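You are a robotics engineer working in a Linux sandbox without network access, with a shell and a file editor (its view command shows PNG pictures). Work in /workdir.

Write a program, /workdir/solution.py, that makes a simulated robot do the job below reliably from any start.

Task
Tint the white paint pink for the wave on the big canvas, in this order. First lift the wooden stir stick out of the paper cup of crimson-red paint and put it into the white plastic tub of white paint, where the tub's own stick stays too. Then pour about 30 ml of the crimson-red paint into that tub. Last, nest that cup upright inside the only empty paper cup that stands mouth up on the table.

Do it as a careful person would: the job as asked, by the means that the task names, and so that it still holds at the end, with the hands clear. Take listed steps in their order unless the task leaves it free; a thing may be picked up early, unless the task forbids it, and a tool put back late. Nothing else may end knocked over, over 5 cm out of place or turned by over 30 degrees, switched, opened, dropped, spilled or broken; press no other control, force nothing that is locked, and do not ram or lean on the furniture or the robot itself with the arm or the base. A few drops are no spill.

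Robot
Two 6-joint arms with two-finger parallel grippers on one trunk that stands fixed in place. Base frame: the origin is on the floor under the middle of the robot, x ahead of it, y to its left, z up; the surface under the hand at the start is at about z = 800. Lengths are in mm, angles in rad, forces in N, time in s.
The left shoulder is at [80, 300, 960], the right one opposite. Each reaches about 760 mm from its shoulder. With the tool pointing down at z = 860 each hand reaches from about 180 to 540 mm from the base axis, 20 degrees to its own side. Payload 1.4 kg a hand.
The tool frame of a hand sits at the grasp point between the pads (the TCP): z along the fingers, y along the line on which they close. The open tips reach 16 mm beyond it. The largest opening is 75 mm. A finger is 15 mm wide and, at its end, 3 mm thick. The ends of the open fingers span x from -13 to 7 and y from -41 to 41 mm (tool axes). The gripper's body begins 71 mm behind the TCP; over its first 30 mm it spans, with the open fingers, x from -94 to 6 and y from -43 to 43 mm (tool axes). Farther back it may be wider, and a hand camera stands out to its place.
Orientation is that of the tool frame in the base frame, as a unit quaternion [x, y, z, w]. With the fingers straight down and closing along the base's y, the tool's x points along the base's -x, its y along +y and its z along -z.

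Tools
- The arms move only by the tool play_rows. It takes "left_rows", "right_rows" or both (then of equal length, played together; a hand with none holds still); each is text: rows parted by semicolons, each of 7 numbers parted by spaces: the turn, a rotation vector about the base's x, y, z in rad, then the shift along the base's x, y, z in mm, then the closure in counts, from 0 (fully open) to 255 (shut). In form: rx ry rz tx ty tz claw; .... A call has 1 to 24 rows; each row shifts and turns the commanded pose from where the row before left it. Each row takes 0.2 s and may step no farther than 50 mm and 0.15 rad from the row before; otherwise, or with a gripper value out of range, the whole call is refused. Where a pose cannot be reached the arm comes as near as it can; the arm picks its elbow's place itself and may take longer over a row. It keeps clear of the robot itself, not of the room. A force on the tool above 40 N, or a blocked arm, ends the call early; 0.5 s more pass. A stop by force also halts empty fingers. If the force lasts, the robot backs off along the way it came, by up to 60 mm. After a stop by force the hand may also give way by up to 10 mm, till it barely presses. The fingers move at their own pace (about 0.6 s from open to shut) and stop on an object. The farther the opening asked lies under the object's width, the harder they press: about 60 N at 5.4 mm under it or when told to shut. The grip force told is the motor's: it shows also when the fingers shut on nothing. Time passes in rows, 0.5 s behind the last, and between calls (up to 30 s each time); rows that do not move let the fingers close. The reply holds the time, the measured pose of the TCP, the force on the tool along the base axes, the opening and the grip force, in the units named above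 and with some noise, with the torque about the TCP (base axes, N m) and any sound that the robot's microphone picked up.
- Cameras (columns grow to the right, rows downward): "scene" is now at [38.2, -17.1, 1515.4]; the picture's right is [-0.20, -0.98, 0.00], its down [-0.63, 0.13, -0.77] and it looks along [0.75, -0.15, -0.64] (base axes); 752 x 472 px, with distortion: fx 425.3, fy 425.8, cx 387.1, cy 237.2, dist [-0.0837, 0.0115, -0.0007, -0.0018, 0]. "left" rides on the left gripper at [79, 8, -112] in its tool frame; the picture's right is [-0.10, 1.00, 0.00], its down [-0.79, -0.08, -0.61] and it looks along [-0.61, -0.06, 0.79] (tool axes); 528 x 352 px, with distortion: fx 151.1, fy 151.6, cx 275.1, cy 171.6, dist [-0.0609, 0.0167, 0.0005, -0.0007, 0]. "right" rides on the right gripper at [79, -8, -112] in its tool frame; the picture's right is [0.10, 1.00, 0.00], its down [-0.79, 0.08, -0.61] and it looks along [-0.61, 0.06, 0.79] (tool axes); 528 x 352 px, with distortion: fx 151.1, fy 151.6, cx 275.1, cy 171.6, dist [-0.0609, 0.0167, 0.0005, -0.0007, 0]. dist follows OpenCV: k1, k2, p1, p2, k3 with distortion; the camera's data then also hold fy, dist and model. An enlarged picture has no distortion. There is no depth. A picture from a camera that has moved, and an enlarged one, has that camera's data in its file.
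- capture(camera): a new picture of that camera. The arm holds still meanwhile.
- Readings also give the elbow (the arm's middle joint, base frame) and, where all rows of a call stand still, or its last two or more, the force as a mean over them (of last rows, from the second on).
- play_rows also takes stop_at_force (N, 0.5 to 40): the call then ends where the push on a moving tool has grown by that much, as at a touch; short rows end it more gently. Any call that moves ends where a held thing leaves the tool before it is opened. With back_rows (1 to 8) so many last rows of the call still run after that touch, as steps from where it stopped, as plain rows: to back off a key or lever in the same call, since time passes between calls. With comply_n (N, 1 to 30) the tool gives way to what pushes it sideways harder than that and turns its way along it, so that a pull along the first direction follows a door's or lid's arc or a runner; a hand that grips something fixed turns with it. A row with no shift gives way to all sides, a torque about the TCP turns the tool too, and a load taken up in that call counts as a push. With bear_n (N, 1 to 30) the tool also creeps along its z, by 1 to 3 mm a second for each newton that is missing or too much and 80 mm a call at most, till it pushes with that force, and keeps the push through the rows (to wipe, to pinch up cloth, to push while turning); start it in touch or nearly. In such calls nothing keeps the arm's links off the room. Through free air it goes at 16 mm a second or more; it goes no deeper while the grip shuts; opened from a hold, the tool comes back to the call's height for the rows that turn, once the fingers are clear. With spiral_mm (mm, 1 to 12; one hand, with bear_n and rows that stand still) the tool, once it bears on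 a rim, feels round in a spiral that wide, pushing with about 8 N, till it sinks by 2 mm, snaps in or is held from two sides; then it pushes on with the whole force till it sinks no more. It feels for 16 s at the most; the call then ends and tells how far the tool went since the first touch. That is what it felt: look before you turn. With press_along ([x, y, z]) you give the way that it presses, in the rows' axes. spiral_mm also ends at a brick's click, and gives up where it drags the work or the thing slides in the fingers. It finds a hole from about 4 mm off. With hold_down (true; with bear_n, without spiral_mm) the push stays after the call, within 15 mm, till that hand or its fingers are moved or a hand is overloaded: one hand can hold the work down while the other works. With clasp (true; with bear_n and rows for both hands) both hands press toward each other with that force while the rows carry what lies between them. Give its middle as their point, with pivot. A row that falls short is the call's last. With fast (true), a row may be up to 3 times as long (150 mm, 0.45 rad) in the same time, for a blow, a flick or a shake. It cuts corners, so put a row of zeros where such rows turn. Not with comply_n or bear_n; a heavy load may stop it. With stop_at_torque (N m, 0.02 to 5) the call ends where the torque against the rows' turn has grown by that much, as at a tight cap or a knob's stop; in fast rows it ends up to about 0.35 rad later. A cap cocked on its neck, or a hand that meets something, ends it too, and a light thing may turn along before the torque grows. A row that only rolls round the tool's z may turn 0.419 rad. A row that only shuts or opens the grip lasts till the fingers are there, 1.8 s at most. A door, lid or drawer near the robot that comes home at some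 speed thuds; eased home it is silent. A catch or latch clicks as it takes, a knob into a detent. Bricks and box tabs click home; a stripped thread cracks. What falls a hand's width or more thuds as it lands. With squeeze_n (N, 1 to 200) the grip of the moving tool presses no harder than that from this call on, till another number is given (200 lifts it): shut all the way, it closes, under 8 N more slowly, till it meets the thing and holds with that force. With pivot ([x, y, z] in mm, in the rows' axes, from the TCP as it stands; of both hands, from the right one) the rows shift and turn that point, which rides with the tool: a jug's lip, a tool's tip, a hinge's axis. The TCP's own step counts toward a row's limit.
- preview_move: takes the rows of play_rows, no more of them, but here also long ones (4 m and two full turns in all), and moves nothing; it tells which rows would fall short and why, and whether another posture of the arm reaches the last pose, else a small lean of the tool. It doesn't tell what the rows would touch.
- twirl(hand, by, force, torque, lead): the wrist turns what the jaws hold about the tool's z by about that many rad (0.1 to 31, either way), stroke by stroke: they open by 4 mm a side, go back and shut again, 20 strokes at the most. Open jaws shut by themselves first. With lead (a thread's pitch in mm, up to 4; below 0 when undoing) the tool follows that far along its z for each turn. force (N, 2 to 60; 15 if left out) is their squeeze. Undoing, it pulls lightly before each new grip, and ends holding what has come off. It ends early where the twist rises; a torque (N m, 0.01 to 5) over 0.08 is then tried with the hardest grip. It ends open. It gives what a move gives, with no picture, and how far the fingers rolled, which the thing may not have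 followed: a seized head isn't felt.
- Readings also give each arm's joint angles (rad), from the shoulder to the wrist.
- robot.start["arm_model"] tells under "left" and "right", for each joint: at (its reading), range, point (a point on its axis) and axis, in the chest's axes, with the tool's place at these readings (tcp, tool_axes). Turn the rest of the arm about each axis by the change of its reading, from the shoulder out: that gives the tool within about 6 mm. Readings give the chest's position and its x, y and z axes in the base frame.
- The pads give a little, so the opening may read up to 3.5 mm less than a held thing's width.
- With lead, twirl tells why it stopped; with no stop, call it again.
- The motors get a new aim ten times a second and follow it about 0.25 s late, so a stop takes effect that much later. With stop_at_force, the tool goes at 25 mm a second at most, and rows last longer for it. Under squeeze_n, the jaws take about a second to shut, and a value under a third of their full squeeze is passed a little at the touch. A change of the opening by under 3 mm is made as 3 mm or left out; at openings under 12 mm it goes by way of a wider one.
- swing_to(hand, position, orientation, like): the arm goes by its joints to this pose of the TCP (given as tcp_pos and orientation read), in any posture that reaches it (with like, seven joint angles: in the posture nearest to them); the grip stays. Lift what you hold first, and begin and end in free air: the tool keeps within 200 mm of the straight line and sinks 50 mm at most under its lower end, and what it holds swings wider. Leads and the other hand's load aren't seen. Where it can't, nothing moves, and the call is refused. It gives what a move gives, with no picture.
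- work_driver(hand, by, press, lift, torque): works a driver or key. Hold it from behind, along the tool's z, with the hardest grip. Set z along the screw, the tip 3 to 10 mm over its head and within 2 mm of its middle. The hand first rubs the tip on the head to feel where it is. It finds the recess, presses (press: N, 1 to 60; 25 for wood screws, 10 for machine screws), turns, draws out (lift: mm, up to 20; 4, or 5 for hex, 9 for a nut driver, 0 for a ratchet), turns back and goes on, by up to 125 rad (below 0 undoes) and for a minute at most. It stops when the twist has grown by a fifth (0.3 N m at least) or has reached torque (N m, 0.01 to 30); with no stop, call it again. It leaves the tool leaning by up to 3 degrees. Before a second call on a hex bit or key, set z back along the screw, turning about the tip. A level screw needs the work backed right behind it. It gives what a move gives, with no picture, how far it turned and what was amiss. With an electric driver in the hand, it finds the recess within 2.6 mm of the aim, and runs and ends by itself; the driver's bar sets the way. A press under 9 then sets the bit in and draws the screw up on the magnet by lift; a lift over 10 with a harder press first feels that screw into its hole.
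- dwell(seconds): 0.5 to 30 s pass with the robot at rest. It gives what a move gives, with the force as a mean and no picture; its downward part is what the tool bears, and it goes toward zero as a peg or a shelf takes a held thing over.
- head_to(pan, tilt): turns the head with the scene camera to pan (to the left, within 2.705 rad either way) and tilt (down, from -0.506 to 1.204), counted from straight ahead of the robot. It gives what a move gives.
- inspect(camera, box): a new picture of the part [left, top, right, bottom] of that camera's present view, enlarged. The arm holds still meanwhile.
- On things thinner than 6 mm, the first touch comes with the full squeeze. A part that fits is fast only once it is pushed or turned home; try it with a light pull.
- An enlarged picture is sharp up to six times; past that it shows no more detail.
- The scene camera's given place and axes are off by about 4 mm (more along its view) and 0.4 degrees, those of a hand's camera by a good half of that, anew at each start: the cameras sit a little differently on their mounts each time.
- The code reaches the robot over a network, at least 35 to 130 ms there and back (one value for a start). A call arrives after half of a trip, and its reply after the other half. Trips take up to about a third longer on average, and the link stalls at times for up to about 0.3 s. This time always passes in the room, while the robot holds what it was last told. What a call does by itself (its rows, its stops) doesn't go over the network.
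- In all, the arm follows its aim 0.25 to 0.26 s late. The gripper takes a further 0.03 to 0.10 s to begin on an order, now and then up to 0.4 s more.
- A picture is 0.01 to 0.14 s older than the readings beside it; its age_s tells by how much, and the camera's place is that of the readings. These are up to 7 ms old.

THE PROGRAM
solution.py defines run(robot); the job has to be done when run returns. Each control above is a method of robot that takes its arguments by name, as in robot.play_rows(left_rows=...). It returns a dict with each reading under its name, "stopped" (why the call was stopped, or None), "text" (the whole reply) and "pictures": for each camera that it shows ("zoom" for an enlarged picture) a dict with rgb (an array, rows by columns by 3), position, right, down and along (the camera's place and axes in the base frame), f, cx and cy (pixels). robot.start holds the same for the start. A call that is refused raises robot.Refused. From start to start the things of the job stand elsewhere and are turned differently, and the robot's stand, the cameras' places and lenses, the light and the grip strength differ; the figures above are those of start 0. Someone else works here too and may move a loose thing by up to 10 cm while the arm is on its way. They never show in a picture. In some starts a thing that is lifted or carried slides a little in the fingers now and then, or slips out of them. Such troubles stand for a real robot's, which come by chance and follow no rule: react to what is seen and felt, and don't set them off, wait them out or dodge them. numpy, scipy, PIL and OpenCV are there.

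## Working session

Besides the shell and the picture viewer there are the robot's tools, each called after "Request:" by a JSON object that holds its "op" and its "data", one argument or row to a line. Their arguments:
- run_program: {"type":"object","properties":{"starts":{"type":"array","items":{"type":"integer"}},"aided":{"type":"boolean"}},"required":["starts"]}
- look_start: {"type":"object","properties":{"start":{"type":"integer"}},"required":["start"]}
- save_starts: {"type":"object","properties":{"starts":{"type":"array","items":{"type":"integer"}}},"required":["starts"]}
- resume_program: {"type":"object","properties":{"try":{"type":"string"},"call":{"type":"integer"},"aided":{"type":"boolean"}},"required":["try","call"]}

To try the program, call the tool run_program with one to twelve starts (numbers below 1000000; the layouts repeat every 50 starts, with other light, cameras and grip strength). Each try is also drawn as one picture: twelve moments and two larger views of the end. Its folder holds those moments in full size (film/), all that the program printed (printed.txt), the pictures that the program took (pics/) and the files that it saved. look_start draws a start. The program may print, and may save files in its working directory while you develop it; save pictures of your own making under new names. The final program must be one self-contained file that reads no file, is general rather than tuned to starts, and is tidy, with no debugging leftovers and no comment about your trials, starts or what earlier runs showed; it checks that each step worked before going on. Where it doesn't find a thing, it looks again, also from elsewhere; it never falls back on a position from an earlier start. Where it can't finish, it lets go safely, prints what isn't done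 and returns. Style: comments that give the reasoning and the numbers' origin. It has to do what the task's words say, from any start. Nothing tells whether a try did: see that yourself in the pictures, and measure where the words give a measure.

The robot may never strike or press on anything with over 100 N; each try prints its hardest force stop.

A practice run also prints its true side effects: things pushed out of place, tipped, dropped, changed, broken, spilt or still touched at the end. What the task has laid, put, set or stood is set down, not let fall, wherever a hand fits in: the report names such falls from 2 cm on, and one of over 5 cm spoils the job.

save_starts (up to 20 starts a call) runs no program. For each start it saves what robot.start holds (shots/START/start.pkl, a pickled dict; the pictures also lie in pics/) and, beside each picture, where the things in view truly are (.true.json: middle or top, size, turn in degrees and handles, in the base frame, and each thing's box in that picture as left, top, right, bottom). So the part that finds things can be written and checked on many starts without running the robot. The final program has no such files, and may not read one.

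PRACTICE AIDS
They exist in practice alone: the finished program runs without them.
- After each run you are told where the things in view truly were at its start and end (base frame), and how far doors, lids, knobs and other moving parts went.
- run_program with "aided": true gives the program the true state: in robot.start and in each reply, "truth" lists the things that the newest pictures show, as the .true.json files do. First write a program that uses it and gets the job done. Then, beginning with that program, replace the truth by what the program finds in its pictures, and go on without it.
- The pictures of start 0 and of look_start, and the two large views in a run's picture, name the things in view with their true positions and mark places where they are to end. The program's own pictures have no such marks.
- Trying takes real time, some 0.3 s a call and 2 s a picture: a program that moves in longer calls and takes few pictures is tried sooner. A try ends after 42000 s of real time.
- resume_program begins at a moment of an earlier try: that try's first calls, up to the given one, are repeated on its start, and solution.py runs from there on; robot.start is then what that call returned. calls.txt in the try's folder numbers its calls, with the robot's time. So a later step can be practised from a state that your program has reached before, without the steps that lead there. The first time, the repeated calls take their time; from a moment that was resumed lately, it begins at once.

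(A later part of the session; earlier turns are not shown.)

```bash
cd /workdir; cat dev/a_geom.py dev/b_vision.py
```

```text
from functools import lru_cache, partial

import cv2
import numpy as np
from scipy.ndimage import gaussian_filter1d, map_coordinates, maximum_filter1d
from scipy.spatial.transform import Rotation

rad = np.radians
UP = np.array([0.0, 0.0, 1.0])

# Sizes of the things in mm, measured in enlarged pictures.
TABLE = 800.0
CUP_H, CUP_R0, CUP_FLARE = 78.0, 25.4, 0.125    # wall radius = CUP_R0 + CUP_FLARE * height
CUP_FLOOR = 4.5
CUP_WIDTH = 70.0                                # between the fingers, before it gives
CUP_BAND = (15.6, 60.1)                         # heights of the teal band's edges
CUP_BEAD = (35.6, 76.3)                         # radius and height of the rolled rim's middle
NESTED = 29.0                                   # how far one cup stands out of another
TUB_H, TUB_R0, TUB_FLARE = 108.0, 44.0, 0.098
TUB_BEAD = (57.3, 106.0)
STICK_L, STICK_W = 150.0, 15.0
# A stick at rest has its foot in the pot's far corner and lies on the rim: the foot's place along
# its lean, the foot's height, the slope and the length that shows bare from any side.
STICK_IN_CUP, STICK_IN_TUB = (-22.0, 5.6, rad(55), 55.0), (-39.7, 4.4, rad(49), 32.0)
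# A finger's inner and outer outline as its camera sees them, in tool axes at the full opening.
FINGER_EDGES = (((-11.2, 37.5, 10), (-38.5, 37.5, -30), 1), ((6, 41.1, 12), (6, 42.9, 2), -1))
CANVAS_SIZE = (487.0, 615.0)                    # as seen from the head, with its near side
CANVAS_TOP = TABLE + 108.0                      # a 30 mm frame on upturned cups
OVERHEAD = TABLE + 142.0                        # the sticks' tops, at 130, are the tallest things
CLUTTER_TOP = TABLE + 32.0                      # the airbrush, the tallest thing that lies flat

MAP_STEP = 3.0                                  # the table as a map: cell (i, j) lies at MAP[i, j]
MAP = np.stack(np.meshgrid(np.arange(150, 1300, MAP_STEP), np.arange(-900, 700, MAP_STEP), [0.0], indexing="ij"), -1)[:, :, 0]


# ---------------------------------------------------------------- geometry

def unit(v):
    v = np.asarray(v, float)
    return v / np.linalg.norm(v, axis=-1, keepdims=True)


def turn(vector):
    return Rotation.from_rotvec(vector).as_matrix()


def turn_vector(matrix):
    return Rotation.from_matrix(matrix).as_rotvec()


def turn_onto(a, b):
    """The least turn that takes direction a to direction b."""
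    axis = np.cross(a, b)
    sine = np.linalg.norm(axis)
    return turn(axis / max(sine, 1e-12) * np.arctan2(sine, np.dot(a, b)))


def heading(angle):
    angle = np.asarray(angle, float)
    return np.stack([np.cos(angle), np.sin(angle), 0 * angle], -1)


def bearing(v):
    return np.arctan2(v[..., 1], v[..., 0])


def tool_axes(azimuth, pitch):
    """Fingers toward azimuth, dipped by pitch, closing level, the camera below them."""
    z = heading(azimuth) * np.cos(pitch) - UP * np.sin(pitch)
    y = heading(azimuth + np.pi / 2)
    return np.column_stack([np.cross(y, z), y, z])


def tilting(azimuth, angle):
    """The turn that leans an upright thing's top toward azimuth."""
    return turn(angle * heading(azimuth + np.pi / 2))


def between(a, b, fractions):
    """Poses (position, axes) on the straight way from pose a to pose b."""
    v = turn_vector(b[1] @ a[1].T)
    return [(a[0] + t * (b[0] - a[0]), turn(t * v) @ a[1]) for t in fractions]


def shifted(pose, by):
    return pose[0] + by, pose[1]


def turned(pose, matrix, pivot):
    return pivot + matrix @ (pose[0] - pivot), matrix @ pose[1]


def to_rectangle(points, middle, azimuth, size):
    """How far points lie beside a level rectangle; negative inside it."""
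    d = points - middle
    return np.maximum(np.abs(d @ heading(azimuth)) - size[0] / 2, np.abs(d @ heading(azimuth + np.pi / 2)) - size[1] / 2)


def project(view, points):
    d = np.asarray(points, float) - view["position"]
    depth = np.maximum(d @ view["along"], 1e-3)
    x, y = d @ view["right"] / depth, d @ view["down"] / depth
    if "dist" in view:
        k1, k2, p1, p2, k3 = view["dist"]
        r2 = np.minimum(x * x + y * y, 6.0)     # the lens formula holds only inside the picture
        s = 1 + r2 * (k1 + r2 * (k2 + r2 * k3))
        x, y = (x * s + 2 * p1 * x * y + p2 * (r2 + 2 * x * x),
                y * s + 2 * p2 * x * y + p1 * (r2 + 2 * y * y))
    return np.stack([view["cx"] + view["f"] * x, view["cy"] + view.get("fy", view["f"]) * y], -1)


def rays(view, pixels):
    pixels = np.asarray(pixels, float)
    lens = np.array([[view["f"], 0, view["cx"]], [0, view.get("fy", view["f"]), view["cy"]], [0, 0, 1]])
    xy = cv2.undistortPoints(pixels.reshape(-1, 1, 2), lens, np.asarray(view.get("dist", np.zeros(5)), float))
    xy = xy.reshape(pixels.shape)
    return unit(view["along"] + xy[..., :1] * view["right"] + xy[..., 1:] * view["down"])


def on_level(view, pixels, z):
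    d = rays(view, pixels)
    return view["position"] + d * ((z - view["position"][2]) / d[..., 2:])


class Kinematics:
    """Closed-form joint angles of one arm: a swivel, three parallel hinges, wrist yaw and roll."""

    def __init__(self, start, side):
        model = start["arm_model"][side]
        point = np.array(model["point"]) + start["chest position"]
        tcp = np.array(model["tcp"]) + start["chest position"]
        x, _, z = np.array(model["tool_axes"])
        self.swivel = point[0]
        self.shoulder = np.array([np.linalg.norm((point[1] - point[0])[:2]), point[1][2]])
        self.upper = np.linalg.norm(point[3] - point[1])
        self.fore = np.linalg.norm(point[4] - point[3])
        # The last two axes cross in the wrist's middle.
        self.wrist = np.array([(point[6] - tcp) @ x, 0.0, (point[5] - tcp) @ z])
        self.link = (point[5] - point[4]) @ z
        fore = point[4] - point[3]
        self.crook = model["at"][1] + model["at"][3] - np.arctan2(np.hypot(*fore[:2]), fore[2])
        self.limits = np.array(model["range"])[[1, 3, 4, 5, 6]]

    def solve(self, poses):
        """Joint angles (pose, joint), and how far the arm could still stretch in mm."""
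        p, axes = np.array([q[0] for q in poses]), np.array([q[1] for q in poses])
        w = p + axes @ self.wrist - self.swivel * [1, 1, 0]
        out = heading(bearing(w))
        across = np.cross(UP, out)
        z = axes[:, :, 2]
        dip = np.arctan2((z * out).sum(1), z[:, 2]) % (2 * np.pi)
        yaw = np.arcsin(np.clip((z * across).sum(1), -1, 1))
        flat = unit(across - z * (z * across).sum(1, keepdims=True))
        roll = np.arctan2((flat * axes[:, :, 0]).sum(1), (flat * axes[:, :, 1]).sum(1))
        r = np.hypot(w[:, 0], w[:, 1]) - self.shoulder[0] - self.link * np.sin(dip)
        h = w[:, 2] - self.shoulder[1] - self.link * np.cos(dip)
        span, a, b = np.hypot(r, h), self.upper, self.fore
        bend = np.arccos(np.clip((span ** 2 - a * a - b * b) / (2 * a * b), -1, 1))
        lean = np.arctan2(r, h) - np.arctan2(b * np.sin(bend), a + b * np.cos(bend))
        elbow = bend + self.crook
        return np.stack([bearing(w), lean, elbow, dip - lean - elbow, np.pi / 2 + yaw, roll], 1), a + b - span

    def slack(self, poses):
        """How far each pose lies inside the arm's range in mm; 0.1 rad to a joint's end counts as 20."""
        q, stretch = self.solve(poses)
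        room = np.minimum(q[:, 1:] - self.limits[:, 0], self.limits[:, 1] - q[:, 1:]).min(1)
        return np.minimum(stretch, 200 * room)

    def place(self, q):
        """The pose for six joint angles as solve counts them."""
        out, across = heading(q[0]), heading(q[0] + np.pi / 2)
        dip = q[1] + q[2] + q[3]
        w = self.swivel * [1, 1, 0] + self.shoulder[0] * out + self.shoulder[1] * UP
        for length, angle in ((self.upper, q[1]), (self.fore, q[1] + q[2] - self.crook), (self.link, dip)):
            w = w + length * (np.sin(angle) * out + np.cos(angle) * UP)
        z = np.sin(dip) * out + np.cos(dip) * UP
        axes = np.column_stack([np.cross(across, z), across, z])
        axes = axes @ turn([np.pi / 2 - q[4], 0, 0]) @ turn([0, 0, q[5]])
        return w - axes @ self.wrist, axes


# ---------------------------------------------------------------- seeing

LEAST_SHOWN = 0.3       # of an outline; a cup's rim alone is a third of it


def channel(view, name):
    """A colour measure of the picture, made once. Ratios don't depend on the light's strength."""
    if "planes" not in view:
        rgb = cv2.GaussianBlur(view["rgb"].astype(np.float32), (0, 0), 0.8)
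        # Table, walls and cups are grey or white: what tint they show is the camera's cast.
        pixels = rgb[::4, ::4].reshape(-1, 3)
        grey = pixels[(np.ptp(pixels, axis=1) < 0.3 * pixels.max(1)) & (pixels.max(1) > 50)]
        cast = np.median(grey / grey.mean(1, keepdims=True), 0) if len(grey) > 200 else 1
        view["planes"] = (rgb / cast).transpose(2, 0, 1)
    if name not in view:
        r, g, b = view["planes"]
        total = r + g + b + 30
        view[name] = {"teal": lambda: (g + b - 2 * r) / total,
                      "red": lambda: 2 * (r - np.maximum(g, b)) / total,
                      "violet": lambda: (b - g) / total,
                      "pink": lambda: (r - g) / total,
                      "wood": lambda: (np.minimum(r, 1.35 * g) + np.minimum(g, r) - 2 * b) / total,
                      "colour": lambda: np.ptp(view["planes"], axis=0) / total,
                      "green": lambda: np.log(g + 10),
                      "light": lambda: np.log(total)}[name]()
    return view[name]


def sample(image, pixels):
    pixels = np.asarray(pixels)
    return map_coordinates(image, [pixels[..., 1], pixels[..., 0]], order=1, cval=np.nan)


def shows(view, points):
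    """Which points lie in the picture, and behind none of the things that the view lists as screens."""
    pixels = project(view, points)
    shown = ((pixels >= 3) & (pixels < np.array(view["rgb"].shape[1::-1]) - 3)).all(-1)
    lines = view["position"] + np.linspace(0.1, 0.95, 25)[:, None, None] * (points - view["position"])
    for distance in view.get("screens", ()):
        shown &= distance(lines).min(0) > 0
    return shown


def ring(base, axis, radius, height, angles, toward):
    """Points on a round thing; angle 0 faces the point `toward`."""
    e1 = unit((toward - base) - axis * np.dot(toward - base, axis))
    radius, height, angles = (a[..., None] for a in np.broadcast_arrays(radius, height, angles))
    return base + height * axis + radius * (np.cos(angles) * e1 + np.sin(angles) * np.cross(axis, e1))


def side_angle(base, axis, r0, flare, eye):
    """Where a cone's outline lies, counted round it from the side that faces the eye."""
    height = np.dot(eye - base, axis)
    away = np.linalg.norm(eye - base - height * axis)
    return np.arccos(np.clip((r0 + flare * height) / away, -0.95, 0.95))


def cup_radius(height):
    return CUP_R0 + CUP_FLARE * np.asarray(height)


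def tub_radius(height):
    return TUB_R0 + TUB_FLARE * np.asarray(height)


def fit_edges(view, outline, guess, sigma, reaches):
    """Draws a model onto the picture's edges.

    outline(params) gives curves as (points, direction across the curve, channel, kind, least
    strength); kind is "fall" (the channel drops along that direction), "step" (it changes either
    way) or a bright ridge's half width in mm. Each pass looks `reach` mm to both sides of each
    curve and solves for the params, which sigma ties loosely to the guess. Returns them and the
    share of the model's points in view that lie on an edge; that is 0 if too few are in view.
    """
    guess, sigma = np.asarray(guess, float), np.asarray(sigma, float)
    params = guess.copy()
    for reach in reaches:
        curves = outline(params)
        found, normals, strong, scales = [], [], [], []
        for points, across, name, kind, least in curves:
            pixels = project(view, points)
            scale = view["f"] / max(np.mean((points - view["position"]) @ view["along"]), 20.0)
            n = unit(np.gradient(pixels, axis=0)[:, ::-1] * [1, -1] + 1e-9)
            n *= np.sign(((project(view, points + across) - pixels) * n).sum(1, keepdims=True) + 1e-9)
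            offsets = np.linspace(-1, 1, 61) * max(reach * scale, 1.5)

            def at(more):
                return sample(channel(view, name), pixels[:, None] + (offsets + more)[:, None] * n[:, None])

            if kind not in ("fall", "step"):
                half = max(kind * scale, 1.5)
                response = at(0) + 0.5 * (at(half / 3) + at(-half / 3)) - at(half) - at(-half)
                response = response / 2
            else:
                half = max(0.7 * scale, 1.2)
                response = at(-half) - at(half)
                response = np.abs(response) if kind == "step" else response
            response = np.nan_to_num(response)
            best = (response * (1 - 0.3 * np.linspace(-1, 1, 61) ** 2)).argmax(1)
            found.append(pixels + offsets[best][:, None] * n)
            normals.append(n)
            strong.append((response[np.arange(len(best)), best] > least) & shows(view, points))
            scales.append(np.full(len(best), scale))
        found, normals, strong, scales = (np.concatenate(a) for a in (found, normals, strong, scales))

        def misses(q):
            pixels = project(view, np.concatenate([c[0] for c in outline(q)]))
            return ((pixels - found) * normals).sum(1) / scales

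        slope = np.stack([(misses(params + d) - misses(params)) / d.sum()
                          for d in np.diag(np.minimum(sigma, 1.0) * 0.01)], 1)
        noise = np.maximum(reach / 6, 0.4 / scales)
        miss, step = misses(params), np.zeros(len(params))
        for widen in (6, 4, 2.5, 1.5, 1, 1):
            weight = strong / (1 + ((miss + slope @ step) / (noise * widen)) ** 2) ** 2 / noise ** 2
            step = np.linalg.solve(slope.T @ (slope * weight[:, None]) + np.diag(sigma ** -2.0),
                                   (guess - params) / sigma ** 2 - slope.T @ (weight * miss))
        params = params + step
    hits = strong & (np.abs(misses(params)) < np.maximum(0.7, 1.0 / scales))
    shown = shows(view, np.concatenate([c[0] for c in outline(params)]))
    return params, hits[shown].mean() if shown.mean() > LEAST_SHOWN else 0.0


def fit_round(view, outline, base, axis, place, lean, reaches):
    """Fits a round thing's foot and axis, known to `place` mm and `lean` rad; also gives the share seen."""
    e1 = unit(np.cross(axis, view["position"] - base))
    e2, middle = np.cross(axis, e1), base + 40 * axis

    def pose(q):
        tilted = unit(axis + q[3] * e1 + q[4] * e2)
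        return middle + q[:3] - 40 * tilted, tilted

    q, seen = fit_edges(view, lambda q: outline(view["position"], *pose(q)), np.zeros(5),
                        np.r_[np.broadcast_to(place, 3), lean, lean], reaches)
    return (*pose(q), seen)


def best_place(view, score, base, search):
    """The foot within `search` mm of base for which score(feet) is highest, the nearer the better."""
    look = unit(base + 40 * UP - view["position"])
    side = unit(np.cross(look, UP))
    steps = np.linspace(-search, search, 25)
    grid = np.stack(np.meshgrid(steps, steps, steps[::6] * 0.7), -1).reshape(-1, 3)
    feet = base + grid @ np.array([side, np.cross(look, side), look])
    scores = score(feet) - 0.1 * ((grid / search) ** 2).mean(1)
    return feet[scores.argmax()], scores.max()


def cup_outline(eye, base, axis):
    low, high = CUP_BAND
    side = side_angle(base, axis, CUP_R0, CUP_FLARE, eye)
    arc, heights = np.linspace(-0.9, 0.9, 36) * side, np.linspace(low + 2, high - 2, 20)
    curves = [(ring(base, axis, cup_radius(h), h, arc, eye), way * axis, "teal", "fall", 0.07)
              for h, way in ((high, 1), (low, -1))]
    for angle in (side, -side):
        points = ring(base, axis, cup_radius(heights), heights, angle, eye)
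        curves.append((points, unit(points - base - heights[:, None] * axis), "teal", "fall", 0.07))
    return curves


def cup_rim(eye, base, axis):
    points = ring(base, axis, *CUP_BEAD, np.linspace(0, 2 * np.pi, 60, endpoint=False), eye)
    return points, unit(points - base - CUP_BEAD[1] * axis), "light", 1.7, 0.03


def band_score(view, feet, axis=UP):
    """For each place of a cup's foot: how well a teal band between two white ones shows there."""
    middle, eye = feet.mean(0), view["position"]
    side = side_angle(middle, axis, CUP_R0, CUP_FLARE, eye)
    angles = np.linspace(-0.8, 0.8, 7) * side

    def teal(radius, heights, angles):
        offsets = ring(middle, axis, radius, heights, angles, eye).reshape(-1, 3) - middle
        values = sample(channel(view, "teal"), project(view, feet[:, None] + offsets))
        return np.clip((np.nan_to_num(values, nan=0.17) - 0.1) / 0.14, 0, 1).mean(1)

    inner, outer = np.array([[20.0], [38.0], [56.0]]), np.array([[5.0], [11.0], [65.0], [70.0]])
    beside = teal(cup_radius(inner) + 5, inner, np.array([side, -side]))
    return teal(cup_radius(inner), inner, angles) - teal(cup_radius(outer), outer, angles) - 0.4 * beside


def standing_cup_outline(eye, base, axis):
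    """Seen edge on, the rim shows no ridge and is left out."""
    from_above = bool(unit(eye - base - CUP_H * axis) @ axis > 0.12)
    return lambda *pose: cup_outline(*pose) + [cup_rim(*pose)] * from_above


def fit_cup(view, base, search=25.0, lean=0.2):
    """The standing cup near base. The search for its band misleads where that is hidden, so base is tried too."""
    guesses = (best_place(view, lambda feet: band_score(view, feet), base, search)[0], base)
    outline = standing_cup_outline(view["position"], base, UP)
    return max((fit_round(view, outline, guess, UP, 30.0, lean, (8, 6, 4, 3, 2, 1.5, 1.5)) for guess in guesses),
               key=lambda fit: fit[2])


def fit_held_cup(view, base, axis, closing, width):
    """The cup between the fingers, which flatten it to their width along the line of closing."""
    def outline(eye, base, axis):
        arc = np.linspace(-0.85, 0.85, 30) * side_angle(base, axis, CUP_R0, CUP_FLARE, eye)
        foot = ring(base, axis, CUP_R0, 0.0, arc, eye), -axis, "light", "step", 0.05
        y = unit(closing - axis * (closing @ axis))
        return [(points - np.outer((points - base) @ y, y) * max(1 - width / CUP_WIDTH, 0), *rest)
                for points, *rest in cup_outline(eye, base, axis) + [foot]]

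    base = best_place(view, lambda feet: band_score(view, feet, axis), base, 15.0)[0]
    return fit_round(view, outline, base, axis, 15.0, 0.3, (10, 8, 6, 4, 3, 2, 1.5, 1.5))


def tub_outline(eye, base, axis):
    rim = ring(base, axis, *TUB_BEAD, np.linspace(0, 2 * np.pi, 80, endpoint=False), eye)
    side, heights = side_angle(base, axis, TUB_R0, TUB_FLARE, eye), np.linspace(10, 68, 20)
    foot = ring(base, axis, tub_radius(1.0), 2.0, np.linspace(-0.85, 0.85, 30) * side, eye)
    curves = [(rim, unit(rim - base - TUB_BEAD[1] * axis), "light", 3.2, 0.03), (foot, -axis, "light", "fall", 0.04)]
    for angle in (side, -side):
        points = ring(base, axis, tub_radius(heights), heights, angle, eye)
        curves.append((points, unit(points - base - heights[:, None] * axis), "light", "fall", 0.04))
    return curves


def tub_score(view, feet):
    """For each place of the tub's foot: how well its bright rim and body show there."""
    middle, scores = feet.mean(0), []
    for points, across, _, kind, _ in tub_outline(view["position"], middle, UP):
        def light(by):
            return sample(channel(view, "light"), project(view, feet[:, None] + (points + by * across - middle)[::2]))

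        contrast = light(-4) - light(4) if kind == "fall" else light(0) - np.maximum(light(-6), light(6))
        scores.append(np.clip(np.nan_to_num(contrast) / 0.15, -0.3, 1).mean(1))
    return np.average(scores, 0, weights=[3, 1, 1, 1])


def fit_tub(view, base, search=25.0, lean=0.2):
    base = best_place(view, lambda feet: tub_score(view, feet), base, search)[0]
    return fit_round(view, tub_outline, base, UP, 30.0, lean, (8, 6, 4, 3, 2, 1.5, 1.5))


def far_wall(view, name, base, radius, heights, spread):
    """A channel's values (height, angle) on the inside of the wall that faces the camera."""
    heights, angles = np.asarray(heights, float)[:, None], np.pi + np.linspace(-spread, spread, 61)
    points = ring(base, UP, radius(heights) - 0.5, heights, angles, view["position"])
    return sample(channel(view, name), project(view, points))


def cup_level(view, base):
    """The height at which the red paint meets the far wall: the sharpest rise of green.

    The stain above it fades slowly, and the median along the wall passes over glints and sticks.
    """
    heights = np.arange(20, 72, 0.1)
    green = np.nanmedian(far_wall(view, "green", base, cup_radius, heights, 0.55), 1)
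    return heights[(gaussian_filter1d(green, 4, order=1) - gaussian_filter1d(green, 25, order=1)).argmax()]


def tub_level(view, base):
    """The paint's height in the tub: where pink ends or, while it is white, the dark crease at its edge."""
    heights = np.arange(50, 80, 0.1)
    pink, light = (np.nanmedian(far_wall(view, name, base, tub_radius, heights, 0.9), 1) for name in ("pink", "light"))
    if pink[:50].mean() - pink[-50:].mean() > 0.015:
        return heights[gaussian_filter1d(pink, 8, order=1).argmin()]
    return heights[gaussian_filter1d(light, 12, order=2).argmax()]


def content(view, base):
    """What a standing cup holds, from its far wall as deep as that shows: "red", "empty" or "other"."""
    def wall(name, heights):
        return np.nanmedian(far_wall(view, name, base, cup_radius, heights, 0.35))

    deep = [29, 32, 35]
    if max(wall("red", [height]) for height in range(20, 36, 3)) > 0.45:
        return "red"
    clean = wall("colour", deep) < 0.08 and wall("light", deep) > wall("light", [66, 69, 72]) - 0.6
    return "empty" if clean else "other"


def inner_cup(view, base):
    """The foot of a second cup that is seated upright in the one at base, or None."""
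    inner, axis, seen = fit_round(view, lambda *pose: [cup_rim(*pose), cup_outline(*pose)[0]],
                                  base + NESTED * UP, UP, 3.0, 0.05, (6, 4, 3, 2, 1.5))
    seated = np.linalg.norm(inner - base - NESTED * UP) < 8 and axis @ UP > np.cos(rad(8))
    return inner if seen > 0.7 and seated else None


def stick_ends(base, lean, rest):
    """Foot and top of a stick that rests across a pot, leaning toward the azimuth `lean`."""
    out, height, slope, _ = rest
    foot = base + out * heading(lean) + height * UP
    return foot, foot + STICK_L * (heading(lean) * np.cos(slope) + UP * np.sin(slope))


def stick_leans(view, base, rest):
    """The azimuths, the clearest first, toward which a stick's bare top stands out of a pot."""
    leans = rad(np.arange(0, 360, 2.0))
    foot, top = stick_ends(base, leans, rest)
    along = unit(top - foot)
    aside = unit(np.cross(along, top - view["position"]))

    def wood(down, by):
        points = top[:, None] - np.multiply.outer(down, along).transpose(1, 0, 2) + by * aside[:, None]
        return np.nan_to_num(sample(channel(view, "wood"), project(view, points)))

    # Both halves of the bare part have to show, or it is a stick that stands behind the pot.
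    down = np.linspace(4, rest[3], 12)
    near = np.max([wood(down, by) for by in (-1.5, 0, 1.5)], 0)
    score = (near - np.maximum(wood(down, -12), wood(down, 12)).clip(0)).reshape(-1, 2, 6).mean(2).min(1)
    score = gaussian_filter1d(score - 0.5 * wood(np.array([-6.0, -10.0]), 0).clip(0).mean(1), 2, mode="wrap")
    peaks = np.flatnonzero((score == maximum_filter1d(score, 17, mode="wrap")) & (score > 0.07))
    return list(leans[peaks[np.argsort(-score[peaks])]])


def wood_area(view, base):
    """The square mm of bare wood that show over the tub's mouth."""
    steps = np.arange(-80, 81.0)
    grid = np.stack(np.meshgrid(steps, steps, [TUB_H]), -1).reshape(-1, 3)
    wood = sample(channel(view, "wood"), project(view, base + grid[np.hypot(grid[:, 0], grid[:, 1]) < 80]))
    return np.sum(np.nan_to_num(wood) > 0.15)


def fit_stick(view, foot, top, edge, bare, place, lean):
    """A stick seen from its face; `bare` mm of it show from the top down, and its red foot if all.

    Returns its foot, its top and the share of its outline that was seen.
    """
    along = unit(top - foot)
    face = np.cross(along, edge)

    def ends(q):
        up = unit(along + q[3] * edge + q[4] * face)
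        return top + q[:3] - STICK_L * up, top + q[:3]

    def outline(q):
        low, high = ends(q)
        up, arc = unit(high - low), np.linspace(-1.0, 1.0, 12)[:, None]
        parts = [(high, up, np.linspace(8, min(bare, 85), 24), "wood")]
        parts += [(low, -up, np.linspace(8, 32, 12), "red")] * (bare >= STICK_L)
        curves = []
        for end, out, lengths, name in parts:
            curves += [(end - lengths[:, None] * out + way * STICK_W / 2 * edge, way * edge, name, "fall", 0.05)
                       for way in (1, -1)]
            round_end = end + 5.5 * (np.cos(arc) - 1) * out + STICK_W / 2 * np.sin(arc) * edge
            curves.append((round_end, out, name, "fall", 0.05))
        return curves

    q, seen = fit_edges(view, outline, np.zeros(5), np.r_[np.full(3, place), lean, lean], (14, 10, 7, 5, 3, 2, 1.5))
    return (*ends(q), seen)


def finger_shift(view, hand):
    """How far the open fingers appear from their place, in tool axes, and the share seen of them."""
    t = np.linspace(0, 1, 20)[:, None]

    def outline(q):
        return [(hand[0] + (q + (a + t * np.subtract(b, a)) * [1, way, 1]) @ hand[1].T,
                 way * inward * hand[1][:, 1], "light", "fall", 0.2)
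                for a, b, inward in FINGER_EDGES for way in (1, -1)]

    return fit_edges(view, outline, np.zeros(3), [2, 2, 2], (5, 4, 3, 2, 1.5))


def top_view(view, name, z):
    """A channel of the picture laid flat on the level z, as a map of the table."""
    return sample(channel(view, name), project(view, MAP + z * UP))


def cup_guesses(view):
    """Feet of possible cups: each teal patch of the picture, tried as a cup's band."""
    count, _, stats, middles = cv2.connectedComponentsWithStats((channel(view, "teal") > 0.17).astype(np.uint8))
    found = []
    for (_, _, wide, high, area), middle in zip(stats[1:], middles[1:]):
        if area < 25 or max(wide, high) > 90:
            continue
        near = on_level(view, middle, TABLE + 38)
        foot = near + 24 * heading(bearing(near - view["position"])) - 38 * UP
        if 200 < foot[0] < 1100 and abs(foot[1]) < 700:
            steps = np.arange(-36, 37, 4.0)
            feet = foot + np.stack(np.meshgrid(steps, steps, [0.0]), -1).reshape(-1, 3)
            scores = band_score(view, feet)
            found.append((scores.max(), feet[scores.argmax()]))
    guesses = []
    for score, foot in sorted(found, key=lambda f: -f[0]):
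        if score > 0.35 and all(np.linalg.norm(foot - other) > 50 for other in guesses):
            guesses.append(foot)
    return guesses


def tub_guess(view):
    """The foot under the best bright ring of the tub's size at the height of its rim."""
    light = np.nan_to_num(top_view(view, "light", TABLE + TUB_BEAD[1])).astype(np.float32)
    score = 0
    for way in heading(np.linspace(0, 2 * np.pi, 32, endpoint=False)):
        inner, rim, outer = (cv2.warpAffine(light, np.array([[1, 0, -way[1] * r], [0, 1, -way[0] * r]]), light.shape[::-1])
                             for r in (TUB_BEAD[0] + np.array([-6.5, 0, 6.5])) / MAP_STEP)
        score = score + np.clip(rim - np.maximum(inner, outer), -0.05, 0.12)
    return MAP.reshape(-1, 3)[score.argmax()] + TABLE * UP


def find_canvas(view):
    """Middle and azimuth of the rectangle with the best edges round the most violet on a pale ground."""
    light = cv2.GaussianBlur(top_view(view, "light", CANVAS_TOP).astype(np.float32), (0, 0), 1.5)
    edges = np.clip(np.nan_to_num(np.hypot(*np.gradient(light))) / 0.03, 0, 1)[::2, ::2]
    violet = np.nan_to_num(top_view(view, "violet", CANVAS_TOP)) > 0.08
    dark = np.nan_to_num(light - np.nanpercentile(light, 90)) < -0.75
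    face = np.where(violet, 2, -1 * dark).astype(np.float32)[::2, ::2]
    offsets, best = MAP[:262:2, :262:2] - MAP[130, 130], []
    for azimuth in rad(np.arange(-90, 90, 2)):
        aside = to_rectangle(offsets, 0, azimuth, CANVAS_SIZE)
        score = sum(cv2.filter2D(image, -1, mask / mask.sum(), borderType=cv2.BORDER_CONSTANT)
                    for image, mask in ((edges, np.abs(aside) < 6), (face, aside < 0)))
        best.append((score.max(), MAP[::2, ::2].reshape(-1, 3)[score.argmax()], azimuth))
    return max(best, key=lambda b: b[0])[1:]


def clutter_map(view, near):
    """For each cell of the map, the way in mm to the nearest one that is not bare table top.

    Tools, hoses and the floor are less than half as bright as the top round the point `near`.
    """
    light = top_view(view, "light", (TABLE + CLUTTER_TOP) / 2 - 6)
    table = np.nanpercentile(light[np.linalg.norm((MAP - near)[..., :2], axis=-1) < 200], 60)
    bare = np.nan_to_num(light - table, nan=-1) > -0.75
    return cv2.distanceTransform(bare.astype(np.uint8), cv2.DIST_L2, 5) * MAP_STEP


def enlarge(robot, camera, view, point, radius):
    """A new, enlarged picture of the ball round a point; view tells where that camera is."""
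    look = unit(point - view["position"])
    rim = project(view, ring(point, look, radius, 0.0, np.linspace(0, 2 * np.pi, 12), point + view["down"]))
    size = np.array(view["rgb"].shape[1::-1])
    low, high = np.clip(rim.min(0), 0, size - 24), np.clip(rim.max(0), 24, size)
    box = [int(v) for v in (*np.minimum(low, high - 24), *np.maximum(high, low + 24))]
    return dict(robot.inspect(camera=camera, box=box)["pictures"]["zoom"])
```

```bash
cd /workdir; cat dev/c_space.py dev/d_arm.py
```

```text
# ---------------------------------------------------------------- keeping clear

@lru_cache
def hand_balls(side, opening):
    """The hand as balls (x, y, z, radius) in its tool frame.

    The fingers are three-cornered plates: a straight edge on the camera's side, the other edge
    rising at 37 degrees, 3 mm thick at the tip and 23 mm at the root (side views of the hand).
    """
    balls = []
    for z in np.linspace(14, -68, 9):
        thick, top = 3 + 0.26 * (16 - z), (-3 - 0.75 * (16 - z) if z > -55 else -94)
        for x in np.linspace(5, top + 2, 2 + int((5 - top) / 25)):
            balls += [(x, way * (opening / 2 + y), z, 2) for way in (1, -1) for y in (1.5, thick - 1.5)]
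    balls += [(x, y, z, 10) for x in (-4, -44, -84) for y in (-33, -11, 11, 33) for z in (-81, -91)]
    balls += [(-44, 0, z, 30) for z in (-105, -125, -145)] + [(-44, 0, z, 40) for z in (-170, -205, -240)]
    y = 8 if side == "left" else -8
    balls += [(x, y, -122, 7) for x in range(-10, 80, 10)] + [(87, y, -122, 17)]     # stalk and camera
    return np.array(balls, float)


def to_rod(a, b, points):
    along = np.clip((points - a) @ (b - a) / np.dot(b - a, b - a), 0, 1)
    return np.linalg.norm(points - a - along[..., None] * (b - a), axis=-1) - STICK_W / 2


def to_block(aside, above):
    """Distance to an upright block from how far a point is beside it and over its top."""
    return np.where((aside > 0) & (above > 0), np.hypot(aside, above), np.maximum(aside, above))


def to_pot(points, base, r0, r1, height, hollow):
    h = points[..., 2] - base[2]
    aside = np.linalg.norm(points[..., :2] - base[:2], axis=-1) - (r0 + (r1 - r0) * np.clip(h / height, 0, 1))
    return to_block(np.abs(aside + 4) - 4 if hollow else aside, h - height)


def clearance(obstacles, poses, balls):
    """For each pose, the least gap in mm between the balls carried by it and the obstacles."""
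    p, axes = np.array([q[0] for q in poses]), np.array([q[1] for q in poses])
    points = p[:, None] + balls[:, :3] @ axes.transpose(0, 2, 1)
    return (np.min([distance(points) for distance in obstacles], 0) - balls[:, 3]).min(1)


class Pot:
    """A cup or the tub where the head camera saw it, with the azimuths toward which its sticks lean."""

    def __init__(self, kind, base):
        self.kind, self.base, self.leans, self.level = kind, base, [], None
        tub = kind == "tub"
        self.height, self.radii = (TUB_H, (47.0, 60.0)) if tub else (CUP_H, (26.0, 37.0))
        self.rest, self.fit = (STICK_IN_TUB, fit_tub) if tub else (STICK_IN_CUP, fit_cup)

    def ball(self):
        """Middle and radius of what a picture of it has to show."""
        return self.base + 0.7 * self.height * UP, self.height

    def share_shown(self, view):
        """How much of its outline that view would show."""
        eye = view["position"]
        outline = tub_outline if self.kind == "tub" else standing_cup_outline(eye, self.base, UP)
        return shows(view, np.concatenate([curve[0] for curve in outline(eye, self.base, UP)])).mean()

    def wall(self, points):
        return to_pot(points, self.base, *self.radii, self.height, self.kind == "tub")

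    def sticks(self):
        return [partial(to_rod, *stick_ends(self.base, lean, self.rest)) for lean in self.leans]


class Room:
    """The table as the head camera sees it now. Its frame is the one in which all is planned."""

    def __init__(self, robot, canvas=None):
        self.robot = robot
        self.view = dict(robot.capture(camera="scene")["pictures"]["scene"])
        self.canvas = canvas or find_canvas(self.view)
        self.pots = []
        for foot in cup_guesses(self.view):
            if to_rectangle(foot, *self.canvas, CANVAS_SIZE) > 0:       # the others bear the canvas
                self.examine(Pot("other", foot))
        tub = Pot("tub", tub_guess(self.view))
        self.examine(tub)
        self.clutter = clutter_map(self.view, tub.base)

    def zoom(self, pot):
        """An enlarged picture of a pot, where its foot is in it, and the share seen of its outline."""
        view = enlarge(self.robot, "scene", self.view, *pot.ball())
        base, _, seen = pot.fit(view, pot.base, lean=1e-4)
        return view, base, seen

    def examine(self, pot):
        """Adds a pot. One that is half hidden or stands mouth down stays just a thing to keep off."""
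        view, base, seen = self.zoom(pot)
        clear = seen > 0.65 and abs(base[2] - TABLE) < 25
        if clear:
            # The camera's place is some mm off along its view: the table's height sets that right.
            pot.base = on_level(view, project(view, base + 50 * UP), TABLE + 50) - 50 * UP
            pot.seen, pot.leans = base, stick_leans(view, base, pot.rest)
        if clear and pot.kind == "tub":
            pot.level, pot.wood = tub_level(view, base), wood_area(view, base)
        elif clear and (inner := inner_cup(view, base)) is not None:
            pot.kind, pot.leans = "nested " + content(view, inner), []
            pot.height += NESTED
        elif clear:
            pot.kind, pot.leans = content(view, base), pot.leans[:1]
            pot.level = cup_level(view, base)
        if (clear or pot.kind != "tub") and all(np.linalg.norm(pot.base - other.base) > 45 for other in self.pots):
            self.pots.append(pot)

    def find(self, kind):
        return next((pot for pot in self.pots if pot.kind == kind), None)

    def standing(self, but=None):
        """Distance functions of the canvas, the pots and their sticks."""
        things = [lambda p: to_block(to_rectangle(p, *self.canvas, CANVAS_SIZE), p[..., 2] - CANVAS_TOP)]
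        return things + [d for pot in self.pots if pot is not but for d in [pot.wall, *pot.sticks()]]

    def from_clutter(self, points):
        cells = np.round((points - MAP[0, 0])[..., :2] / MAP_STEP).astype(int).clip(0, np.array(MAP.shape[:2]) - 1)
        return self.clutter[cells[..., 0], cells[..., 1]]

    def everything(self, but=None):
        """The same, with the table and what lies on it."""
        return self.standing(but) + [lambda p: p[..., 2] - TABLE,
                                     lambda p: to_block(self.from_clutter(p) - 8, p[..., 2] - CLUTTER_TOP)]


# ---------------------------------------------------------------- moving

SQUEEZE = 7.5       # N; at half of that a tilted cup swings round in the fingers


class Trouble(Exception):
    """A step did not work as planned."""


class Arm:
    """One arm, moved in poses of the room.

    The motors' readings are some mm and degrees off the truth. `offset` and `twist` hold that
    error as the hand's camera last measured it, and every pose is converted through them.
    """

    def __init__(self, robot, side):
        self.robot, self.side = robot, side
        self.kinematics = Kinematics(robot.start, side)
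        self.offset, self.twist = np.zeros(3), np.eye(3)
        self.lead, self.ways = (np.zeros(3), np.zeros(3)), np.zeros(6)
        self.claw, self.opening = 0, 75
        self.take(robot.start)
        self.command = self.read
        self.camera = robot.start["pictures"][side]
        self.camera_from = self.read
        self.mount = np.zeros(3)
        self.load = None

    def take(self, reply):
        self.reply = reply
        self.read = (np.array(reply[self.side + "_tcp_pos"], float),
                     Rotation.from_quat(reply[self.side + "_orientation"]).as_matrix())
        self.width = reply[self.side + "_gripper_width"]

    @property
    def pose(self):
        return self.read[0] + self.offset, self.twist @ self.read[1]

    def as_read(self, pose):
        return pose[0] - self.offset, self.twist.T @ pose[1]

    def slack(self, poses):
        return self.kinematics.slack([self.as_read(p) for p in poses])

    def azimuths(self, point, step=5):
        """The ways in which the fingers may point at a place: the wrist swings 60 degrees each way."""
        return bearing(point - self.kinematics.swivel) + rad(np.arange(-60, 61, step))

    def swing(self, azimuth, point):
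        return azimuth - bearing(point - self.kinematics.swivel)

    def raised(self, pose, z):
        """The pose lifted to height z, and drawn toward the shoulder as far as the reach asks."""
        back = heading(bearing(self.kinematics.swivel - pose[0]))
        poses = [shifted(pose, max(z - pose[0][2], 0) * UP + by * back) for by in range(0, 120, 3)]
        slack = self.slack(poses)
        return poses[np.argmax(slack >= min(6, slack.max()))]

    def overhead(self, pose):
        """The pose raised till the hand and what it holds pass over everything on the table."""
        balls = np.vstack([hand_balls(self.side, 75)] + ([self.load.balls] if self.load else []))
        return self.raised(pose, OVERHEAD - (balls[:, :3] @ pose[1][2] - balls[:, 3]).min())

    def costs(self, ways, obstacles, balls):
        """For ways of equally many poses: how near each comes to the reach's end and to obstacles.

        The cost is 1 for a gap of 8 mm or with no reach to spare, and endless for a gap under
        2 mm or out of reach.
        """
        costs = np.full(len(ways), np.inf)
        slack = self.slack([pose for way in ways for pose in way]).reshape(len(ways), -1).min(1) if ways else costs
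        near = np.flatnonzero(slack >= 0)
        if len(near):
            gap = clearance(obstacles, [pose for i in near for pose in ways[i]], balls).reshape(len(near), -1).min(1)
            costs[near] = np.where(gap > 2, np.exp(-slack[near] / 8) + np.exp((8 - gap.clip(0)) / 7), np.inf)
        return costs

    def against_friction(self, pose, before, after):
        """The command for a pose: each joint is led by its dead band, the way it has to go.

        The bands are 90 % of what back-and-forth moves show (rad); the shoulder's grows with the
        arm's reach. Led by more, a joint would overshoot.
        """
        self.ways = np.where(np.abs(after - before) > 0.001, np.sign(after - before), self.ways)
        reach = np.linalg.norm((pose[0] - self.kinematics.swivel)[:2])
        bands = np.array([3.3, 0.02 * reach, 8.5, 7.0, 5.0, 4.7]) * 1e-3
        plain, led = self.kinematics.place(after), self.kinematics.place(after + self.ways * bands)
        return (pose[0] + led[0] - plain[0] + self.lead[0], turn(self.lead[1]) @ led[1] @ plain[1].T @ pose[1])

    def play(self, commands, **options):
        """Sends poses as rows; a step that is too long for one row (50 mm, 0.15 rad) is split."""
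        rows, last = [], self.command
        for p, axes in commands:
            step = np.r_[turn_vector(axes @ last[1].T), p - last[0]]
            parts = 1 + int(max(np.linalg.norm(step[:3]) / 0.148, np.linalg.norm(step[3:]) / 49.5))
            rows += [" ".join("%.5f" % v for v in step / parts) + " %d" % self.claw] * parts
            last = p, axes
        for first in range(0, len(rows), 24):
            self.take(self.robot.play_rows(**{self.side + "_rows": "; ".join(rows[first:first + 24])}, **options))
            if self.reply["stopped"]:
                self.command = self.read
                raise Trouble(str(self.reply["stopped"]))
        # At the end of its reach, as after a stop, the robot goes on from where the hand is.
        short = any("out of reach" in key for key in self.reply) or np.linalg.norm(turn_vector(last[1] @ self.read[1].T)) > 0.15
        self.command = self.read if short else last

    def go(self, *poses, pace=35.0, **options):
        """Through the poses, easing in and out; pace is the longest row in mm (300 mm to 1 rad)."""
        knots = [self.read] + [self.as_read(p) for p in poses]
        if self.kinematics.slack(knots[1:]).min() < -15:
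            raise Trouble("the %s arm does not reach so far" % self.side)
        lengths = [max(np.linalg.norm(b[0] - a[0]), 300 * np.linalg.norm(turn_vector(b[1] @ a[1].T)), 1e-6)
                   for a, b in zip(knots, knots[1:])]
        ends = np.r_[0, np.cumsum(lengths)]
        calls = int(np.ceil(ends[-1] / (17 * pace)))
        count = int(np.ceil(ends[-1] / calls / pace * 1.33)) + 1
        speeds = np.minimum(1, 4 * np.minimum(np.arange(count) + 0.5, count - 0.5 - np.arange(count)) / count)
        for call in range(calls):
            way = [self.read]
            for s in (call + np.cumsum(speeds) / speeds.sum()) * ends[-1] / calls:
                i = min(np.searchsorted(ends, s, "right") - 1, len(lengths) - 1)
                way += between(knots[i], knots[i + 1], [(s - ends[i]) / lengths[i]])
            q = self.kinematics.solve(way)[0]
            self.play([self.against_friction(*step) for step in zip(way[1:], q, q[1:])], **options)

    def reach(self, *poses, within=1.5, tries=3, **options):
        """Goes there and makes up for what is left, mostly the sag under the load, by a lasting lead."""
        most = 20 if self.load else 7           # a miss that outlasts such a lead is something in the way
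        for _ in range(tries):
            self.go(*poses, **options)
            poses, goal = poses[-1:], self.as_read(poses[-1])
            miss, twist = goal[0] - self.read[0], turn_vector(goal[1] @ self.read[1].T)
            if np.linalg.norm(miss) < within and np.linalg.norm(twist) < 0.008 * within:
                break
            self.lead = np.clip(self.lead[0] + 0.8 * miss, -most, most), np.clip(self.lead[1] + 0.8 * twist, -0.05, 0.05)
        if np.linalg.norm(miss) > (7 if tries > 1 and np.abs(self.lead[0]).max() == most else 30):
            raise Trouble("the %s arm fell short" % self.side)

    def rest(self, seconds=1.2):
        """After a move the hand sinks through the gears' play for about a second, unseen by the motors."""
        self.take(self.robot.dwell(seconds=seconds))

    def open(self, opening):
        self.load, self.lead = None, (np.zeros(3), np.zeros(3))
        self.claw, self.opening = int(round(255 * (1 - opening / 75))), opening
        self.play([self.command])

    def travel(self, goal, **options):
        """Up, across and down to goal, each as a move of its own so that no corner is cut."""
        pace = 22.0 if self.load else 40.0
        for pose in (self.overhead(self.pose), self.overhead(goal)):
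            if np.linalg.norm(pose[0] - self.pose[0]) > 4 and np.linalg.norm(pose[0] - goal[0]) > 4:
                self.go(pose, pace=pace)
        self.reach(goal, pace=pace, **options)

    def shut(self):
        """A gentle grip closes slowly, so this waits till the fingers stand."""
        self.claw = 255
        for _ in range(6):
            before = self.width
            self.play([self.command], squeeze_n=SQUEEZE)
            if abs(self.width - before) < 0.4:
                break

    def grasp(self, kind, foot, axis):
        self.shut()
        load = Load(kind, self.pose, foot, axis)
        if not load.narrowest < self.width < 71:
            raise Trouble("the fingers missed the " + kind)
        self.load = load

    def placed(self, view, pose, read):
        """A view that this hand's camera gave at the reading `read`, for the hand at a true pose."""
        view, moved = dict(view), pose[1] @ read[1].T
        view["position"] = pose[0] + moved @ (view["position"] - read[0]) + pose[1] @ self.mount
        for key in ("right", "down", "along"):
            view[key] = moved @ view[key]
        return view

    def view_from(self, pose, screens=()):
        """How the camera would see from a pose."""
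        return dict(self.placed(self.camera, pose, self.camera_from), screens=screens)

    def look(self, point, radius, screens=()):
        """An enlarged picture of the ball round a point of the room."""
        picture = enlarge(self.robot, self.side, self.view_from(self.pose), point, radius)
        return dict(self.placed(picture, self.pose, self.read), screens=screens)

    def viewpoint(self, pose, pot, screens):
        """The pose drawn back till the camera, which looks upward past the fingers, shows the pot well."""
        ways = heading(bearing(np.array([pose[1][:, 2], pot.base - self.kinematics.swivel])))
        poses = [shifted(pose, -back * way) for back in range(0, 150, 10) for way in ways]
        worth = [pot.share_shown(self.view_from(p, screens)) - np.linalg.norm(p[0] - pose[0]) / 1000 for p in poses]
        return poses[np.argmax(worth + np.minimum(self.slack(poses) - 5, 0) / 10)]

    def calibrate(self):
        """The camera sits up to 4 mm off its given place; its view of the open fingers tells how."""
        shift, seen = finger_shift(self.look(self.pose[0] - 10 * self.pose[1][:, 2], 48), self.pose)
        if seen > 0.7:
            self.mount = self.mount - shift

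    def correct(self, seen, seen_axis, base):
        """Takes the readings' error from an upright thing that was seen elsewhere than it stands."""
        fix = turn_onto(seen_axis, UP)
        self.offset = self.offset + base + fix @ (self.pose[0] - seen) - self.pose[0]
        self.twist = fix @ self.twist


class Load:
    """A stick or cup as it sits in a hand: its foot and its upward axis in the tool frame."""

    def __init__(self, kind, hand, foot, axis):
        self.kind, self.foot, self.axis = kind, hand[1].T @ (foot - hand[0]), hand[1].T @ axis
        self.standing = turn_onto(self.axis, UP)
        self.narrowest = 5 if kind == "stick" else 45       # fingers that are closer hold nothing
        if kind == "stick":
            points, size = self.foot + np.linspace(3, 120, 14)[:, None] * self.axis, 5.0
        else:
            heights = np.array([[1.0], [25.0], [50.0], [77.0]])
            points, size = ring(self.foot, self.axis, cup_radius(heights), heights, rad(np.arange(0, 360, 24)),
                                np.array([0, 1e3, 0])).reshape(-1, 3), 1.0
        self.balls = np.c_[points, np.full(len(points), size)]

    def place(self, hand):
        return hand[0] + hand[1] @ self.foot, hand[1] @ self.axis

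    def hand(self, foot, azimuth, tilt=np.eye(3)):
        """The hand's pose that has it upright with the fingers toward azimuth, then tilted about its foot."""
        axes = tilt @ turn(UP * (azimuth - bearing(self.standing[:, 2]))) @ self.standing
        return foot - axes @ self.foot, axes
```

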